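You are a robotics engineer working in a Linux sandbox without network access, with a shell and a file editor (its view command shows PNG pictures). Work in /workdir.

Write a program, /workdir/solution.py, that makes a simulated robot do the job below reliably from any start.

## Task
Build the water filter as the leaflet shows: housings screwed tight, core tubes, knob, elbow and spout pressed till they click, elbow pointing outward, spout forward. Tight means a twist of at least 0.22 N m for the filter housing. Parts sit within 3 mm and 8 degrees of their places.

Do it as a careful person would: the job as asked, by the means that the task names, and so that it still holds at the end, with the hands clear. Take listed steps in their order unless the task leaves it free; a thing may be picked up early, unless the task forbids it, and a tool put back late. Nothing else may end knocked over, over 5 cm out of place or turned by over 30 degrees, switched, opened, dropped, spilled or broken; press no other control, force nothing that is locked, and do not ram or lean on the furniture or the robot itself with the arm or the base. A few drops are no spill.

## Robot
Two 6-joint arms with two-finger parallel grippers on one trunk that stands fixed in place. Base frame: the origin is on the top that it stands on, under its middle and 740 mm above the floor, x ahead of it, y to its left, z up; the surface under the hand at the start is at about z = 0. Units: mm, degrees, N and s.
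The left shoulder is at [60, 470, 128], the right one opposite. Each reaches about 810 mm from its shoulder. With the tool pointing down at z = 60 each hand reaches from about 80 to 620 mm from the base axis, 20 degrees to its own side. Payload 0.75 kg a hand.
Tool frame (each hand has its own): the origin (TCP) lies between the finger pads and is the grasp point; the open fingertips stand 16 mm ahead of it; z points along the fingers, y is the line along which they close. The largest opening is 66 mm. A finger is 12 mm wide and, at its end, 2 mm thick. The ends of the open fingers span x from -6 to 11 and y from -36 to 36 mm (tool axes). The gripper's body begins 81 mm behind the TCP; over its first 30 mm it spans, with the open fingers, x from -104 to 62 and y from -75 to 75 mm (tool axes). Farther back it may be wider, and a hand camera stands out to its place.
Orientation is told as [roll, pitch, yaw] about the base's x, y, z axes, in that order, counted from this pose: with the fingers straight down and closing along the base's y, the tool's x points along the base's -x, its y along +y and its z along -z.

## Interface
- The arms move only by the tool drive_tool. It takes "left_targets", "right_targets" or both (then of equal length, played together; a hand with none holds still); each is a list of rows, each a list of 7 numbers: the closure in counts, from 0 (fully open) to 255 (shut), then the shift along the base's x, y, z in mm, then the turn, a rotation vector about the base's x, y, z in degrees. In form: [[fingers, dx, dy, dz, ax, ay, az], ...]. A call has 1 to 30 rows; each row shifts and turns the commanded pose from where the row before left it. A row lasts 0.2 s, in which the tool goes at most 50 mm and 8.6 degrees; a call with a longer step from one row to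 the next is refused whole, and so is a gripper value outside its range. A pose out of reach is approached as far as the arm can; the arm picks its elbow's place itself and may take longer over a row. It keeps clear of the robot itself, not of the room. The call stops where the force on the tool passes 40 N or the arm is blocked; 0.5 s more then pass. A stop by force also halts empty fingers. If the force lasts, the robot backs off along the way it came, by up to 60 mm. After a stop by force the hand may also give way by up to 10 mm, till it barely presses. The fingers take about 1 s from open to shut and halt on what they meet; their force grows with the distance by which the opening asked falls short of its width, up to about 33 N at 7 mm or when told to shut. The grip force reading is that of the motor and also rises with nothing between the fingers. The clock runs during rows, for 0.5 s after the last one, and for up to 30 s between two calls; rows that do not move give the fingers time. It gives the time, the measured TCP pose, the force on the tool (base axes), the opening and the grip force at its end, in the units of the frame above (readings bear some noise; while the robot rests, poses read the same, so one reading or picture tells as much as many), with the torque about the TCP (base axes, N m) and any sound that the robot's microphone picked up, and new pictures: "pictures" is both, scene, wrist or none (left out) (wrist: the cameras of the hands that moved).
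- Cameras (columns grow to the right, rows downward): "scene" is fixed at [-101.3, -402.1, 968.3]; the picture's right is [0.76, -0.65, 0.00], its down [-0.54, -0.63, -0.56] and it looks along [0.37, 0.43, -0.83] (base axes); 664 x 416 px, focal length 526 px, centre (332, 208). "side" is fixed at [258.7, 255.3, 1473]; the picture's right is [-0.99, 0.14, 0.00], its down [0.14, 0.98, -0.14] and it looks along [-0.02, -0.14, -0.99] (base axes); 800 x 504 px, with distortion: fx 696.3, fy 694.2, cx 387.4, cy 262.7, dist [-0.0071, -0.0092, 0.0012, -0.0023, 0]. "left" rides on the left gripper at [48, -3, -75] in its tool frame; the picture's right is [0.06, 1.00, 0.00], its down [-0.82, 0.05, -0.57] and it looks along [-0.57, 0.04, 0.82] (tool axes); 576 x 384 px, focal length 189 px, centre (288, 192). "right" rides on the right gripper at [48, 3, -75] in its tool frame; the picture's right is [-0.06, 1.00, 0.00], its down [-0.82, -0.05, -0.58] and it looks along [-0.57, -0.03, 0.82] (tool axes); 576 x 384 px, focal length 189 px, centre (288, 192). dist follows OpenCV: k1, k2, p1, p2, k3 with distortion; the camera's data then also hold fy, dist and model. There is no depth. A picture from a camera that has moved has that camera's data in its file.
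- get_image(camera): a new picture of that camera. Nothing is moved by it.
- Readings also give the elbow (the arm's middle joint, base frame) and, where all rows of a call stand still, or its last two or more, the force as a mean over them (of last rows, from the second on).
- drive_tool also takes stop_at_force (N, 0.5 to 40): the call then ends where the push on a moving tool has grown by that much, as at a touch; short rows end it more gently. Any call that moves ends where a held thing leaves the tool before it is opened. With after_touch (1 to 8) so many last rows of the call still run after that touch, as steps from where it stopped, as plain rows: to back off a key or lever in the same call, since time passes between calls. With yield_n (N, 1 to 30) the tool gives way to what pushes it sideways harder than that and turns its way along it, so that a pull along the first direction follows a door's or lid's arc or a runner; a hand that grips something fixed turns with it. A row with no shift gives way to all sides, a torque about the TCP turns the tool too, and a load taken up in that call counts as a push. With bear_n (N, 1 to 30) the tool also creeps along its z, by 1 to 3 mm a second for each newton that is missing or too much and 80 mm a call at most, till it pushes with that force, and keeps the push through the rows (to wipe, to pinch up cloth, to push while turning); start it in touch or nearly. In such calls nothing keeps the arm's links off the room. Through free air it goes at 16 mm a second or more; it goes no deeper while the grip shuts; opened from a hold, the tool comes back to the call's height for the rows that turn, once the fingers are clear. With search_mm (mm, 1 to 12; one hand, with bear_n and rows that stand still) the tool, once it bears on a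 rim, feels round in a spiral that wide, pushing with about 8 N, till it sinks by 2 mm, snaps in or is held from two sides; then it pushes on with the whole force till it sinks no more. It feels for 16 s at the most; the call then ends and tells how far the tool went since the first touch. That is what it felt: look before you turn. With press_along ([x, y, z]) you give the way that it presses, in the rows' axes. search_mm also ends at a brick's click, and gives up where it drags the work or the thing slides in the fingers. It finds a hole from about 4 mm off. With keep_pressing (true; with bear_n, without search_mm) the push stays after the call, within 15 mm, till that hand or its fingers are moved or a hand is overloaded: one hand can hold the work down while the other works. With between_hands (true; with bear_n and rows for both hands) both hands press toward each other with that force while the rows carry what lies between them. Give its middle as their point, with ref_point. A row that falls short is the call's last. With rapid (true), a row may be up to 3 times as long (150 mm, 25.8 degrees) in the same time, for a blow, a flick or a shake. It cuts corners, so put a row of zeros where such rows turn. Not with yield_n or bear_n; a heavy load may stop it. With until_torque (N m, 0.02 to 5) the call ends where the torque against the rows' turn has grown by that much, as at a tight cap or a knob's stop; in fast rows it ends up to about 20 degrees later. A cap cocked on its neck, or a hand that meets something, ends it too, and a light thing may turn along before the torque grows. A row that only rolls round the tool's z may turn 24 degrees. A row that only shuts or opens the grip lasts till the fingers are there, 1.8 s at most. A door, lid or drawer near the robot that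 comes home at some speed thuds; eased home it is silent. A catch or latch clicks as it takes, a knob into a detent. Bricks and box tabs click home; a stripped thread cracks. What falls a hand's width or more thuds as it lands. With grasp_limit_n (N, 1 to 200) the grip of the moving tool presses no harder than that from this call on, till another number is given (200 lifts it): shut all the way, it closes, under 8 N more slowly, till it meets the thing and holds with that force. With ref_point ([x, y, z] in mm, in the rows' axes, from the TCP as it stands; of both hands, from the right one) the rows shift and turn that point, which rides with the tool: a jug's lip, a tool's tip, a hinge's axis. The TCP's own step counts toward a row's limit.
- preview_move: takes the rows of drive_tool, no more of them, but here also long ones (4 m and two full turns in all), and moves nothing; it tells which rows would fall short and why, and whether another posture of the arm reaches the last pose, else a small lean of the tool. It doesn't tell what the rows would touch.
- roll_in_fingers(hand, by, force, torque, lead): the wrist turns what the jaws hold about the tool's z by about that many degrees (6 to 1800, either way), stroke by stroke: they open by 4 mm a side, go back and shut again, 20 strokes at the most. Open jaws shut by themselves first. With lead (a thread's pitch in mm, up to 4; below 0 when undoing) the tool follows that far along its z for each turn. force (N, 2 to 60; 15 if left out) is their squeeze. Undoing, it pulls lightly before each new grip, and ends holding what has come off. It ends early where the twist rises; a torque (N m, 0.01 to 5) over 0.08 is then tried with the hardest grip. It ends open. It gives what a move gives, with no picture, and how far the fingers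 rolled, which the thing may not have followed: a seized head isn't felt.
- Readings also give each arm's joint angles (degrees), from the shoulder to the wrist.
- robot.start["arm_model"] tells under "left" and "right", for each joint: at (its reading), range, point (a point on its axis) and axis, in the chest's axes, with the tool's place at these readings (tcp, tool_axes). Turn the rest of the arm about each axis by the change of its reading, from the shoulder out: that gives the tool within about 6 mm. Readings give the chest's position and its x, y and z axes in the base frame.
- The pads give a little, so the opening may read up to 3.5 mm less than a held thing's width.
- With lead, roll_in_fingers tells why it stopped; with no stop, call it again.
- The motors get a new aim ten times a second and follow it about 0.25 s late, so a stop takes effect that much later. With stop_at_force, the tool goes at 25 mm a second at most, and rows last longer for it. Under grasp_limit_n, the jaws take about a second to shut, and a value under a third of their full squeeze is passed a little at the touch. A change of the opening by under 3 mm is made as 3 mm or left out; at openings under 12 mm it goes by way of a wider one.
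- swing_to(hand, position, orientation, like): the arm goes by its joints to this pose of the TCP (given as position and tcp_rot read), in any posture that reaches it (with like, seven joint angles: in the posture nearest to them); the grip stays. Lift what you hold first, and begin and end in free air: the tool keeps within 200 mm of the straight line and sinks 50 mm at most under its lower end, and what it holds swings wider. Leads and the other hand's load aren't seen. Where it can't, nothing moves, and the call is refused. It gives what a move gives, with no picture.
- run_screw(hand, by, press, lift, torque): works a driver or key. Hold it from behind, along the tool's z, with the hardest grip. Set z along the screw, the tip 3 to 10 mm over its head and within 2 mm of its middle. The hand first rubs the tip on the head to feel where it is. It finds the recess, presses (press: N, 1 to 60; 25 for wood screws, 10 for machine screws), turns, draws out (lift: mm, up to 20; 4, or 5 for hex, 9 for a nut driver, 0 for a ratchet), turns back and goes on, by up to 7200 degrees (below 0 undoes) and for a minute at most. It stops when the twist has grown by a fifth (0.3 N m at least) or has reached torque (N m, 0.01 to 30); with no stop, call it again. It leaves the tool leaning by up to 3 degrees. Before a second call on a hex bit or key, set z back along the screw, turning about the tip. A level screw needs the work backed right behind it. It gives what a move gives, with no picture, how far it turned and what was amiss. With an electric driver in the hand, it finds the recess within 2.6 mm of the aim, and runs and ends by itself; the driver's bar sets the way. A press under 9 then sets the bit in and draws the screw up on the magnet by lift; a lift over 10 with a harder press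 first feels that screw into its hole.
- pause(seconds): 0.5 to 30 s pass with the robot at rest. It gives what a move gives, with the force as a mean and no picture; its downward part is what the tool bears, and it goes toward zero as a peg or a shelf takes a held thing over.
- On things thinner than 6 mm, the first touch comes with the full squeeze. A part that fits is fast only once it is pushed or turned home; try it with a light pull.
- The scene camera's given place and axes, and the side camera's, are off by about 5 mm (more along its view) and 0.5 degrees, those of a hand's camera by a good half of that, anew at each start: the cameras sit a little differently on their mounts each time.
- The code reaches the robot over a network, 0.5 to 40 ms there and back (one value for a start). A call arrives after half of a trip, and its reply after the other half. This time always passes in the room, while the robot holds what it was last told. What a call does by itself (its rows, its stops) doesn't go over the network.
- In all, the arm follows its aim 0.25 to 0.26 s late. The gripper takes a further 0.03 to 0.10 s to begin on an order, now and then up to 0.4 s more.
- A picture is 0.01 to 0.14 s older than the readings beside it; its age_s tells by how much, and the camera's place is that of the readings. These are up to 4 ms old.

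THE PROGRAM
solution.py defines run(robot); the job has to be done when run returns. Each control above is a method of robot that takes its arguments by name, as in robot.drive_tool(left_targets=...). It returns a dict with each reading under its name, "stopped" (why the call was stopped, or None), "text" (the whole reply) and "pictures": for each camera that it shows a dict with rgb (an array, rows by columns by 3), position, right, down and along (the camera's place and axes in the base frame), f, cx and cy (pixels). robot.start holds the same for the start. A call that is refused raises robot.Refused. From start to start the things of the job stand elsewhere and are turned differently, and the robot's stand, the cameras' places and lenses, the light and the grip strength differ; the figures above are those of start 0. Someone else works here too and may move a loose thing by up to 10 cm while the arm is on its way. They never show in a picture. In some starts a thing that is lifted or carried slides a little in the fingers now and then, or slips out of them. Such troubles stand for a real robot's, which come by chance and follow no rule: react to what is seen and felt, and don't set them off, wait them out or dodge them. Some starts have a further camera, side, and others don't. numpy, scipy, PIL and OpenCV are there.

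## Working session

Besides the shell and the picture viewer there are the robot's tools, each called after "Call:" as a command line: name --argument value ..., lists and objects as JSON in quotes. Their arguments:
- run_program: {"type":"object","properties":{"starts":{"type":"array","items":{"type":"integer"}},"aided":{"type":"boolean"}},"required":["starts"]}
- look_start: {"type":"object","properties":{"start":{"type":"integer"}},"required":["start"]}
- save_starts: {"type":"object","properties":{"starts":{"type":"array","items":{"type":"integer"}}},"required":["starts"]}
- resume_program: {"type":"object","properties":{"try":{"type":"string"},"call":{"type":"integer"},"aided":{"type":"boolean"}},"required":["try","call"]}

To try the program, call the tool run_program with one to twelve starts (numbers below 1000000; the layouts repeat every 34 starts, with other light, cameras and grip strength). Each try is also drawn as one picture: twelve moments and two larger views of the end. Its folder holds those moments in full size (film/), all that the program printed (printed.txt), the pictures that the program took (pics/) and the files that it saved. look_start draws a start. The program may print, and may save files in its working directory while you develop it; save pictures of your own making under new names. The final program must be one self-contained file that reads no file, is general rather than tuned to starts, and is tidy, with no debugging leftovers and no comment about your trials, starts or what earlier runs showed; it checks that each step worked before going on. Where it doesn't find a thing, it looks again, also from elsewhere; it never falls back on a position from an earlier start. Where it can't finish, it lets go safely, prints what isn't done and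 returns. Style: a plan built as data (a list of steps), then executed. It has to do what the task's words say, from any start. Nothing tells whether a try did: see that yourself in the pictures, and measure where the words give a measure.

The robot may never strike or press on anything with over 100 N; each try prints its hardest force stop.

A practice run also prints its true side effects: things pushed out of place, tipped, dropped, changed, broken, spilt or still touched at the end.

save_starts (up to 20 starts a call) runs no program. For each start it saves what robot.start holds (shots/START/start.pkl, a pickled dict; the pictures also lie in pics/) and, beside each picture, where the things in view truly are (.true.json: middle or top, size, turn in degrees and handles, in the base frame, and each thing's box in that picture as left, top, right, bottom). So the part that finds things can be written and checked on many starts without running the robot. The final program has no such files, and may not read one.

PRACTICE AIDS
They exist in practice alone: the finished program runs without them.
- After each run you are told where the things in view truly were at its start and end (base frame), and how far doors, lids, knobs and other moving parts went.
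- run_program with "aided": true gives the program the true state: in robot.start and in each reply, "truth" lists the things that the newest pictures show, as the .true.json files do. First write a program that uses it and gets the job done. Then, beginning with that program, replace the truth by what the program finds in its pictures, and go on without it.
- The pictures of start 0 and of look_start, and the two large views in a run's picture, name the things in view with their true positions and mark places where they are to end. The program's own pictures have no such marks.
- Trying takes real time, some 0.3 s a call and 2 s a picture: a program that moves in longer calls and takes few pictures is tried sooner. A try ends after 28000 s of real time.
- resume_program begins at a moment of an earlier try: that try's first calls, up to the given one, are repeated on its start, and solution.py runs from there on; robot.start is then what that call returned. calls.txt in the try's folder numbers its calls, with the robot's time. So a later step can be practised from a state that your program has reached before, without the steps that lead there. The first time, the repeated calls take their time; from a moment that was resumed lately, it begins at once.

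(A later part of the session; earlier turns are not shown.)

Call:
run_program --starts '[0,10,13,23,30,2]'

```text
start 0: the program ran to its end; ended at 574 s after 218 calls; force stops 0; side effects: filter seal0 is still touched; filter base is still touched; picture: runs/016_start0/film.png
truly, at the start (base frame, mm): filter base middle [308.0, 10.0, 29.0], turned -90.0 degrees; seal ring middle [205.0, 358.0, 19.0], turned -80.0 degrees; white cartridge middle [268.0, -252.0, 35.0], turned 70.0 degrees; top disc middle [431.0, -78.0, 8.0], turned -8.0 degrees; seal ring middle [298.0, 375.0, 19.0], turned -80.0 degrees; black cartridge middle [478.0, -140.0, 35.0], turned 0.0 degrees; top disc middle [150.0, -1.0, 8.0], turned 37.0 degrees; seal ring middle [392.0, 391.0, 19.0], turned -80.0 degrees; green cartridge middle [189.0, -149.0, 35.0], turned 152.0 degrees; top disc middle [440.0, 6.0, 8.0], turned 3.0 degrees; inlet strainer middle [451.0, -393.0, 9.0], turned -61.0 degrees; check valve middle [485.0, -49.0, 9.0], turned 33.0 degrees; core tube middle [205.0, 269.0, 62.0], turned -80.0 degrees; filter housing middle [71.0, -149.0, 28.0], turned -92.0 degrees; core tube middle [260.0, 279.0, 62.0], turned -80.0 degrees; filter housing middle [376.0, -306.0, 28.0], turned -26.0 degrees
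truly, at the end (base frame, mm): filter base middle [308.0, 10.0, 29.0], turned -90.0 degrees; seal ring middle [358.0, -43.0, 67.0], turned -171.0 degrees; white cartridge middle [268.0, -252.0, 35.0], turned 70.0 degrees; top disc middle [431.0, -78.0, 8.0], turned -8.0 degrees; seal ring middle [326.0, 95.0, 31.0], turned -141.0 degrees; black cartridge middle [478.0, -140.0, 35.0], turned 0.0 degrees; top disc middle [150.0, -1.0, 8.0], turned 37.0 degrees; seal ring middle [326.0, 9.0, 31.0], turned -140.0 degrees; green cartridge middle [189.0, -149.0, 35.0], turned 152.0 degrees; top disc middle [440.0, 6.0, 8.0], turned 3.0 degrees; inlet strainer middle [451.0, -393.0, 9.0], turned -61.0 degrees; check valve middle [485.0, -49.0, 9.0], turned 33.0 degrees; core tube middle [205.0, 269.0, 62.0], turned -80.0 degrees; filter housing middle [71.0, -149.0, 28.0], turned -92.0 degrees; core tube middle [260.0, 279.0, 62.0], turned -80.0 degrees; filter housing middle [376.0, -306.0, 28.0], turned -26.0 degrees
TROUBLE 68 mineral seal ring the ring sits badly in the fingers
TROUBLE 72 mineral seal ring stopped in row 29 (left hand): the held thing left the tool; the comma
TROUBLE 118 mineral seal ring the ring could not be taken
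TROUBLE 148 mineral seal ring the fingers missed the ring
TROUBLE 168 mineral seal ring the ring sits badly in the fingers
TROUBLE 171 mineral seal ring the ring sits badly in the fingers
TROUBLE 174 mineral seal ring the ring sits badly in the fingers
NOT DONE mineral seal ring the ring sits badly in the fingers
TROUBLE 177 sediment core tube the ring sits badly in the fingers
TROUBLE 180 sediment core tube the ring sits badly in the fingers
TROUBLE 183 sediment core tube the ring sits badly in the fingers
TROUBLE 186 sediment core tube the ring sits badly in the fingers
TROUBLE 189 sediment core tube the ring sits badly in the fingers
TROUBLE 192 sediment core tube the ring sits badly in the fingers
TROUBLE 195 sediment core tube the ring sits badly in the fingers
NOT DONE sediment core tube the ring sits badly in the fingers
TROUBLE 198 carbon core tube the ring sits badly in the fingers
TROUBLE 201 carbon core tube the ring sits badly in the fingers
TROUBLE 204 carbon core tube the ring sits badly in the fingers
TROUBLE 207 carbon core tube the ring sits badly in the fingers
TROUBLE 210 carbon core tube the ring sits badly in the fingers
TROUBLE 213 carbon core tube the ring sits badly in the fingers
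TROUBLE 216 carbon core tube the ring sits badly in the fingers
NOT DONE carbon core tube the ring sits badly in the fingers
calls 218 real 629 cpu 45

start 10: the program ran to its end; ended at 1459 s after 729 calls; force stops 0; side effects: none; picture: runs/016_start10/film.png
truly, at the start (base frame, mm): filter base middle [239.0, 105.0, 29.0], turned -80.0 degrees; seal ring middle [278.0, 432.0, 19.0], turned -90.0 degrees; white cartridge middle [328.0, -126.0, 35.0], turned 14.0 degrees; top disc middle [510.0, 524.0, 8.0], turned -51.0 degrees; seal ring middle [373.0, 432.0, 19.0], turned -90.0 degrees; black cartridge middle [418.0, 155.0, 35.0], turned 179.0 degrees; top disc middle [476.0, -32.0, 8.0], turned -50.0 degrees; seal ring middle [468.0, 432.0, 19.0], turned -90.0 degrees; green cartridge middle [463.0, 82.0, 35.0], turned 124.0 degrees; top disc middle [384.0, -9.0, 8.0], turned -86.0 degrees; inlet strainer middle [457.0, 233.0, 9.0], turned 54.0 degrees; check valve middle [503.0, 233.0, 9.0], turned -119.0 degrees; core tube middle [263.0, 345.0, 62.0], turned -90.0 degrees; filter housing middle [120.0, -181.0, 28.0], turned -152.0 degrees; core tube middle [318.0, 345.0, 62.0], turned -90.0 degrees; filter housing middle [370.0, -229.0, 28.0], turned -138.0 degrees
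truly, at the end (base frame, mm): filter base middle [240.0, 106.0, 29.0], turned -80.0 degrees; seal ring middle [242.0, 192.0, 31.0], turned -142.0 degrees; white cartridge middle [243.0, 192.0, 79.0], turned 22.0 degrees; top disc middle [242.0, 193.0, 122.0], turned -112.0 degrees; seal ring middle [272.0, 25.0, 31.0], turned -159.0 degrees; black cartridge middle [257.0, 110.0, 79.0], turned 160.0 degrees; top disc middle [272.0, 26.0, 122.0], turned -25.0 degrees; seal ring middle [258.0, 109.0, 31.0], turned -154.0 degrees; green cartridge middle [272.0, 26.0, 79.0], turned 104.0 degrees; top disc middle [257.0, 109.0, 122.0], turned -91.0 degrees; inlet strainer middle [232.0, 249.0, 37.0], turned 29.0 degrees; check valve middle [282.0, -32.0, 37.0], turned -15.0 degrees; core tube middle [257.0, 109.0, 82.0], turned -123.0 degrees; filter housing middle [242.0, 193.0, 91.0], turned -180.0 degrees; core tube middle [242.0, 193.0, 82.0], turned -125.0 degrees; filter housing middle [257.0, 109.0, 91.0], turned -104.0 degrees
calls 729 real 2444 cpu 119

start 13: the program ran to its end; ended at 1582 s after 770 calls; force stops 2, the hardest at 40 N; side effects: none; picture: runs/016_start13/film.png
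truly, at the start (base frame, mm): filter base middle [225.0, -12.0, 29.0], turned -79.0 degrees; seal ring middle [171.0, 312.0, 19.0], turned -90.0 degrees; white cartridge middle [146.0, -295.0, 35.0], turned -52.0 degrees; top disc middle [525.0, 437.0, 8.0], turned 163.0 degrees; seal ring middle [266.0, 312.0, 19.0], turned -90.0 degrees; black cartridge middle [479.0, -373.0, 35.0], turned 9.0 degrees; top disc middle [433.0, 82.0, 8.0], turned -90.0 degrees; seal ring middle [361.0, 312.0, 19.0], turned -90.0 degrees; green cartridge middle [307.0, -259.0, 35.0], turned 24.0 degrees; top disc middle [400.0, -133.0, 8.0], turned -12.0 degrees; inlet strainer middle [460.0, -317.0, 9.0], turned 110.0 degrees; check valve middle [502.0, 137.0, 9.0], turned -145.0 degrees; core tube middle [156.0, 225.0, 62.0], turned -90.0 degrees; filter housing middle [252.0, -342.0, 28.0], turned -154.0 degrees; core tube middle [211.0, 225.0, 62.0], turned -90.0 degrees; filter housing middle [388.0, -223.0, 58.0], turned -110.0 degrees
truly, at the end (base frame, mm): filter base middle [225.0, -12.0, 29.0], turned -79.0 degrees; seal ring middle [259.0, -92.0, 31.0], turned -16.0 degrees; white cartridge middle [226.0, 74.0, 79.0], turned -128.0 degrees; top disc middle [242.0, -8.0, 122.0], turned 101.0 degrees; seal ring middle [242.0, -8.0, 31.0], turned -151.0 degrees; black cartridge middle [243.0, -7.0, 79.0], turned 65.0 degrees; top disc middle [225.0, 75.0, 122.0], turned -138.0 degrees; seal ring middle [227.0, 76.0, 31.0], turned -140.0 degrees; green cartridge middle [260.0, -91.0, 79.0], turned 38.0 degrees; top disc middle [260.0, -92.0, 122.0], turned 0.0 degrees; inlet strainer middle [214.0, 132.0, 37.0], turned 161.0 degrees; check valve middle [271.0,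 -149.0, 37.0], turned -168.0 degrees; core tube middle [243.0, -8.0, 82.0], turned -79.0 degrees; filter housing middle [243.0, -8.0, 91.0], turned -2.0 degrees; core tube middle [259.0, -91.0, 82.0], turned -80.0 degrees; filter housing middle [226.0, 75.0, 91.0], turned -100.0 degrees
TROUBLE 224 sediment top disc the disc did not go into its place
TROUBLE 360 carbon housing a pose was out of reach
TROUBLE 380 carbon housing stopped in row 6 (right hand): the held thing left the tool; the comma
TROUBLE 400 carbon housing stopped in row 27 (right hand): the force on the tool passed its limit
TROUBLE 704 spout stopped in row 23 (right hand): the force on the tool passed its limit
TROUBLE 722 spout the fingers missed the spout
TROUBLE 756 spout there is no way to bring the spout to its place
TROUBLE 759 spout there is no way to bring the spout to its place
TROUBLE 762 spout there is no way to bring the spout to its place
TROUBLE 765 spout there is no way to bring the spout to its place
TROUBLE 768 spout there is no way to bring the spout to its place
NOT DONE spout there is no way to bring the spout to its place
calls 770 real 2462 cpu 150

start 23: the program ran to its end; ended at 1433 s after 714 calls; force stops 0; side effects: none; picture: runs/016_start23/film.png
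truly, at the start (base frame, mm): filter base middle [142.0, 13.0, 29.0], turned 90.0 degrees; seal ring middle [154.0, 333.0, 19.0], turned -92.0 degrees; white cartridge middle [208.0, -244.0, 35.0], turned -32.0 degrees; top disc middle [265.0, 53.0, 8.0], turned 136.0 degrees; seal ring middle [249.0, 330.0, 19.0], turned -92.0 degrees; black cartridge middle [487.0, -109.0, 35.0], turned 8.0 degrees; top disc middle [341.0, 46.0, 8.0], turned -79.0 degrees; seal ring middle [344.0, 327.0, 19.0], turned -92.0 degrees; green cartridge middle [406.0, -151.0, 35.0], turned -156.0 degrees; top disc middle [457.0, -30.0, 8.0], turned -43.0 degrees; inlet strainer middle [238.0, -338.0, 9.0], turned -172.0 degrees; check valve middle [158.0, -342.0, 9.0], turned -90.0 degrees; core tube middle [136.0, 246.0, 62.0], turned -92.0 degrees; filter housing middle [491.0, -283.0, 28.0], turned 174.0 degrees; core tube middle [191.0, 245.0, 62.0], turned -92.0 degrees; filter housing middle [348.0, -341.0, 28.0], turned 132.0 degrees
truly, at the end (base frame, mm): filter base middle [142.0, 13.0, 29.0], turned 90.0 degrees; seal ring middle [123.0, 99.0, 30.0], turned -163.0 degrees; white cartridge middle [124.0, -71.0, 79.0], turned -19.0 degrees; top disc middle [124.0, -72.0, 122.0], turned 135.0 degrees; seal ring middle [123.0, -73.0, 31.0], turned -152.0 degrees; black cartridge middle [124.0, 13.0, 79.0], turned 52.0 degrees; top disc middle [124.0, 12.0, 122.0], turned -94.0 degrees; seal ring middle [123.0, 12.0, 31.0], turned -164.0 degrees; green cartridge middle [124.0, 99.0, 79.0], turned -140.0 degrees; top disc middle [126.0, 97.0, 122.0], turned 2.0 degrees; inlet strainer middle [123.0, -130.0, 37.0], turned -128.0 degrees; check valve middle [124.0, 156.0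, 37.0], turned -82.0 degrees; core tube middle [124.0, -72.0, 82.0], turned -104.0 degrees; filter housing middle [124.0, -72.0, 91.0], turned 25.0 degrees; core tube middle [124.0, 13.0, 82.0], turned -109.0 degrees; filter housing middle [124.0, 13.0, 91.0], turned 13.0 degrees
TROUBLE 150 mineral core tube there is no way to bring the tube to its place
TROUBLE 153 mineral core tube there is no way to bring the tube to its place
TROUBLE 156 mineral core tube there is no way to bring the tube to its place
TROUBLE 159 mineral core tube there is no way to bring the tube to its place
TROUBLE 161 mineral core tube there is no way to bring the tube to its place
TROUBLE 163 mineral core tube there is no way to bring the tube to its place
TROUBLE 165 mineral core tube there is no way to bring the tube to its place
NOT DONE mineral core tube there is no way to bring the tube to its place
TROUBLE 688 spout the spout could not be taken
calls 714 real 2240 cpu 124

start 30: the program ran to its end; ended at 1334 s after 664 calls; force stops 0; side effects: none; picture: runs/016_start30/film.png
truly, at the start (base frame, mm): filter base middle [256.0, 26.0, 29.0], turned 89.0 degrees; seal ring middle [267.0, 341.0, 19.0], turned -82.0 degrees; white cartridge middle [403.0, -77.0, 35.0], turned 49.0 degrees; top disc middle [446.0, 102.0, 8.0], turned 83.0 degrees; seal ring middle [361.0, 355.0, 19.0], turned -82.0 degrees; black cartridge middle [232.0, -385.0, 35.0], turned -88.0 degrees; top disc middle [410.0, -179.0, 8.0], turned 178.0 degrees; seal ring middle [455.0, 368.0, 19.0], turned -82.0 degrees; green cartridge middle [88.0, -100.0, 35.0], turned 76.0 degrees; top disc middle [384.0, 75.0, 8.0], turned 90.0 degrees; inlet strainer middle [462.0, 170.0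, 9.0], turned 19.0 degrees; check valve middle [322.0, -367.0, 9.0], turned -19.0 degrees; core tube middle [264.0, 253.0, 62.0], turned -82.0 degrees; filter housing middle [304.0, -211.0, 28.0], turned -119.0 degrees; core tube middle [319.0, 261.0, 62.0], turned -82.0 degrees; filter housing middle [363.0, -308.0, 58.0], turned -90.0 degrees
truly, at the end (base frame, mm): filter base middle [255.0, 26.0, 29.0], turned 89.0 degrees; seal ring middle [236.0, -59.0, 31.0], turned -149.0 degrees; white cartridge middle [235.0, -60.0, 79.0], turned 78.0 degrees; top disc middle [238.0, 26.0, 122.0], turned 71.0 degrees; seal ring middle [238.0, 26.0, 31.0], turned -153.0 degrees; black cartridge middle [237.0, 25.0, 79.0], turned -42.0 degrees; top disc middle [235.0, -59.0, 122.0], turned -152.0 degrees; seal ring middle [238.0, 111.0, 31.0], turned -161.0 degrees; green cartridge middle [239.0, 111.0, 79.0], turned 104.0 degrees; top disc middle [239.0, 111.0, 122.0], turned 74.0 degrees; inlet strainer middle [235.0, -118.0, 37.0], turned -9.0 degrees; check valve middle [240.0, 169.0, 37.0], turned 6.0 degrees; core tube middle [236.0, -59.0, 82.0], turned -106.0 degrees; filter housing middle [239.0, 111.0, 91.0], turned -106.0 degrees; core tube middle [239.0, 111.0, 82.0], turned -105.0 degrees; filter housing middle [236.0, -59.0, 91.0], turned -70.0 degrees
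calls 664 real 2089 cpu 104

start 2: the program ran to its end; ended at 1462 s after 694 calls; force stops 0; side effects: none; picture: runs/016_start2/film.png
truly, at the start (base frame, mm): filter base middle [308.0, 10.0, 29.0], turned -90.0 degrees; seal ring middle [278.0, 332.0, 19.0], turned -90.0 degrees; white cartridge middle [108.0, -163.0, 35.0], turned -164.0 degrees; top disc middle [586.0, 259.0, 8.0], turned -104.0 degrees; seal ring middle [373.0, 332.0, 19.0], turned -90.0 degrees; black cartridge middle [438.0, -363.0, 35.0], turned 57.0 degrees; top disc middle [416.0, 71.0, 8.0], turned -17.0 degrees; seal ring middle [468.0, 332.0, 19.0], turned -90.0 degrees; green cartridge middle [486.0, -274.0, 35.0], turned 163.0 degrees; top disc middle [185.0, -13.0, 8.0], turned 28.0 degrees; inlet strainer middle [364.0, -385.0, 9.0], turned -155.0 degrees; check valve middle [224.0, -185.0, 9.0], turned 159.0 degrees; core tube middle [263.0, 245.0, 62.0], turned -90.0 degrees; filter housing middle [178.0, -348.0, 28.0], turned 132.0 degrees; core tube middle [318.0, 245.0, 62.0], turned -90.0 degrees; filter housing middle [349.0, -264.0, 28.0], turned 98.0 degrees
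truly, at the end (base frame, mm): filter base middle [309.0, 10.0, 29.0], turned -90.0 degrees; seal ring middle [327.0, 10.0, 31.0], turned -154.0 degrees; white cartridge middle [327.0, 95.0, 79.0], turned -138.0 degrees; top disc middle [327.0, -75.0, 122.0], turned -76.0 degrees; seal ring middle [326.0, -74.0, 31.0], turned -60.0 degrees; black cartridge middle [326.0, 11.0, 79.0], turned 99.0 degrees; top disc middle [327.0, 10.0, 122.0], turned -107.0 degrees; seal ring middle [327.0, 95.0, 30.0], turned -149.0 degrees; green cartridge middle [327.0, -75.0, 79.0], turned -166.0 degrees; top disc middle [327.0, 95.0, 122.0], turned 42.0 degrees; inlet strainer middle [327.0, 153.0, 37.0], turned -138.0 degrees; check valve middle [326.0, -132.0, 37.0], turned 176.0 degrees; core tube middle [327.0, -75.0, 82.0], turned -105.0 degrees; filter housing middle [327.0, 95.0, 91.0], turned 174.0 degrees; core tube middle [327.0, 10.0, 82.0], turned -105.0 degrees; filter housing middle [327.0, -75.0, 91.0], turned 6.0 degrees
TROUBLE 665 spout the spout could not be taken
calls 694 real 2336 cpu 116
```

View /workdir/runs/016_start10/film.png

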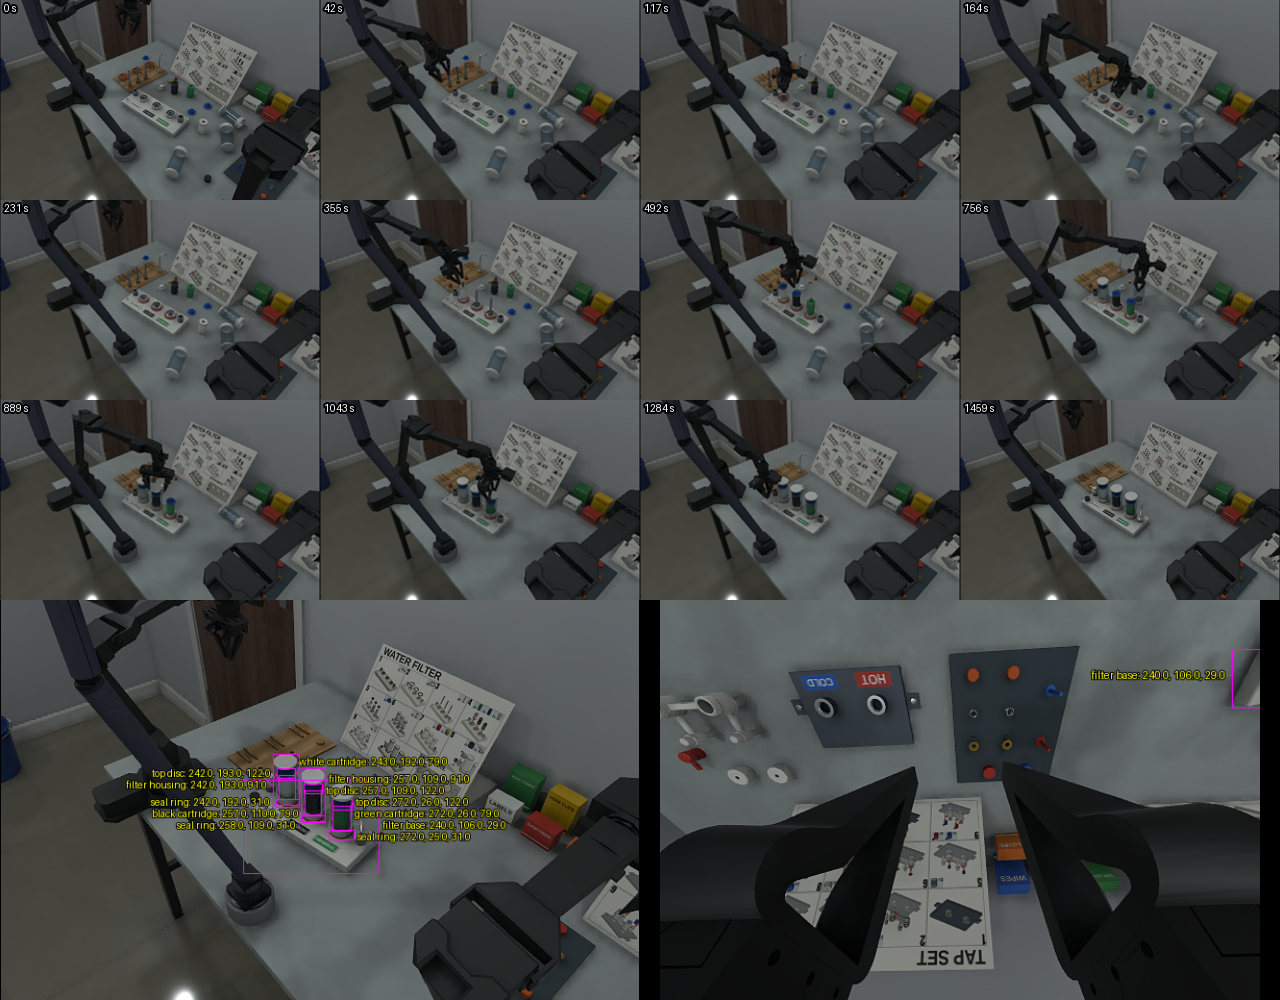

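```bash
cd /workdir && cat tr.sh; grep -n "STEP" runs/016_start10/trace.txt | tr '\n' ' '; awk '/STEP sediment housing/,/STEP carbon housing/' runs/016_start10/trace.txt | grep -v "settle\|sink" | cut -c1-200
```

```text
#!/bin/bash
# tr.sh run [from] [to] [width]
grep -v -E "sighting|calibrated|discover|mount|\] turn |\] rack " runs/$1/trace.txt | awk -v a=${2:-0} -v b=${3:-99999} -F'[][]' '$2>=a && $2<=b' | sed -E 's/  +/ /g; s/\[ /[/g' | cut -c1-${4:-330}
45:[28] STEP sediment seal ring 79:[58] STEP carbon seal ring 97:[72] STEP mineral seal ring 138:[108] STEP sediment core tube 159:[126] STEP carbon core tube 186:[148] STEP mineral core tube 211:[168] STEP sediment cartridge 232:[186] STEP carbon cartridge 257:[208] STEP mineral cartridge 283:[231] STEP sediment top disc 307:[252] STEP carbon top disc 333:[274] STEP mineral top disc 355:[294] STEP sediment housing 421:[381] STEP carbon housing 494:[476] STEP mineral housing 590:[594] STEP inlet strainer 610:[611] STEP check valve 628:[624] STEP knob 668:[662] STEP elbow 689:[678] STEP spout [294] STEP sediment housing
[295] resync right [0.5  0.71 2.98] [ 0.01  0.1  -0.35 -0.09  0.21  0.02] [-0.13  0.14 -0.4  -0.09  0.02 -0.03]
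[295] choose sediment housing right 8.06 92 45 0 [ 161.94 -152.14   29.05] [  0.   0.   1. 375. 120.   0.]
[295] route 203 20 4
[297] confirm housing 0.63 [ 0.47 -5.13 -1.23  0.05 -0.13 -9.82] [0.63 0.15]
[298] confirm housing 0.69 [-0.08 -0.03 -1.11  0.12 -0.36 -0.03] [0.69 0.69]
[300] gripped 54.20 30.10 [-0.7   0.07  0.62  0.08  0.13  1.05]
[301] held housing 54.20  0.40 [-0.09 -0.08  0.47 -0.02 -0.15  0.02] 0.46 [-5.17  0.21  9.68  0.35  3.23 -0.19]
[303] held housing 54.20  0.48 [-0.6  -1.56  0.5  -0.01 -0.49  0.01] 0.42 [-4.32 -0.4   8.45 -0.39  3.23  0.21]
[306] stood [ 1.7   1.57  3.42  0.11 -0.44 -0.34]
[309] confirm housing 0.61 [-2.43  1.8  -0.21  0.74  0.28 -0.55] [0.61 0.58]
[309] choose sediment housing left 0.00 110 0 17 [373.86 123.6    0.  ] None
[311] confirm housing 0.52 [ 0.29 -0.62  0.72  0.17 -0.05  0.08] [0.52 0.51]
[312] confirm housing 0.51 [ 0.27  0.3   0.57  0.04 -0.04 -0.02] [0.51 0.44]
[313] gripped 55.00 30.30 [ 0.13 -0.16  0.53 -0.03  0.05 -0.06]
[314] held housing 55.00  0.54 [ 0.11  0.01 -0.39  0.22  0.31 -0.  ] 0.51 [-1.8   0.09  0.84  0.27  1.51 -0.  ]
[315] held housing 55.00  0.45 [-0.27 -0.34  0.57  0.04  0.12  0.  ] 0.40 [ -2.72   0.1    5.45   0.32 -11.21   0.  ]
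[315] base 140 151 [-0.12  1.79 -0.05  0.23  0.03  0.12]
[324] rubbed 2.50 [-0.32 -1.46 42.01  0.14  0.06  0.21]
[326] enter housing [-0.52 -1.48 41.92  0.09  0.15  0.11]
[329] base 251 274 [-0.13 -0.32  0.6   0.21 -0.16 -0.06]
[329] FITTED sediment housing 0.63 [ 2.97 -1.19  6.68 -0.79 -1.2   0.  ] [0.63 0.62 0.6 ]
[329] screw left [np.float64(0.85), np.float64(50.0)] [ -57.96   -4.09  110.31    0.     73.78 -112.85]
[330] base 125 139 [-0.84 -0.89  0.54 -0.16 -0.07  0.07]
[335] roll 239.83 0.04 55.20 [3.9, -4.5, 10.0]
[343] roll 479.00 0.09 54.50 [0.1, -3.5, 7.8]
[352] roll 718.73 0.16 54.70 [5.3, -9.9, 14.1]
[360] roll 958.42 0.11 55.20 [0.7, -7.0, 13.5]
[370] roll 1019.67 0.11 54.20 [3.4, -9.7, 20.7]
[371] roll 1029.57 0.09 54.20 [3.4, -8.9, 19.2]
[372] roll 1039.63 0.08 54.20 [2.7, -8.3, 19.3]
[373] roll 1049.64 0.12 54.20 [2.6, -5.9, 18.6]
[374] roll 1059.91 0.06 54.20 [0.0, -3.3, 14.4]
[375] roll 1069.96 0.10 54.20 [2.8, -7.9, 16.9]
[376] roll 1080.07 0.04 54.20 [1.4, -3.2, 14.8]
[377] roll 1089.14 0.33 54.20 [2.8, -7.4, 16.7]
[378] roll 1091.88 0.62 54.20 [-0.3, -4.8, 13.8]
[381] base 324 352 [ 0.89  1.05  0.74  0.23 -0.23 -0.07]
[381] FITTED sediment housing 0.63 [ 3.59 -0.06 -2.41 -0.12 -1.44  0.06] [0.63 0.58 0.41]
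[381] STEP carbon housing
```

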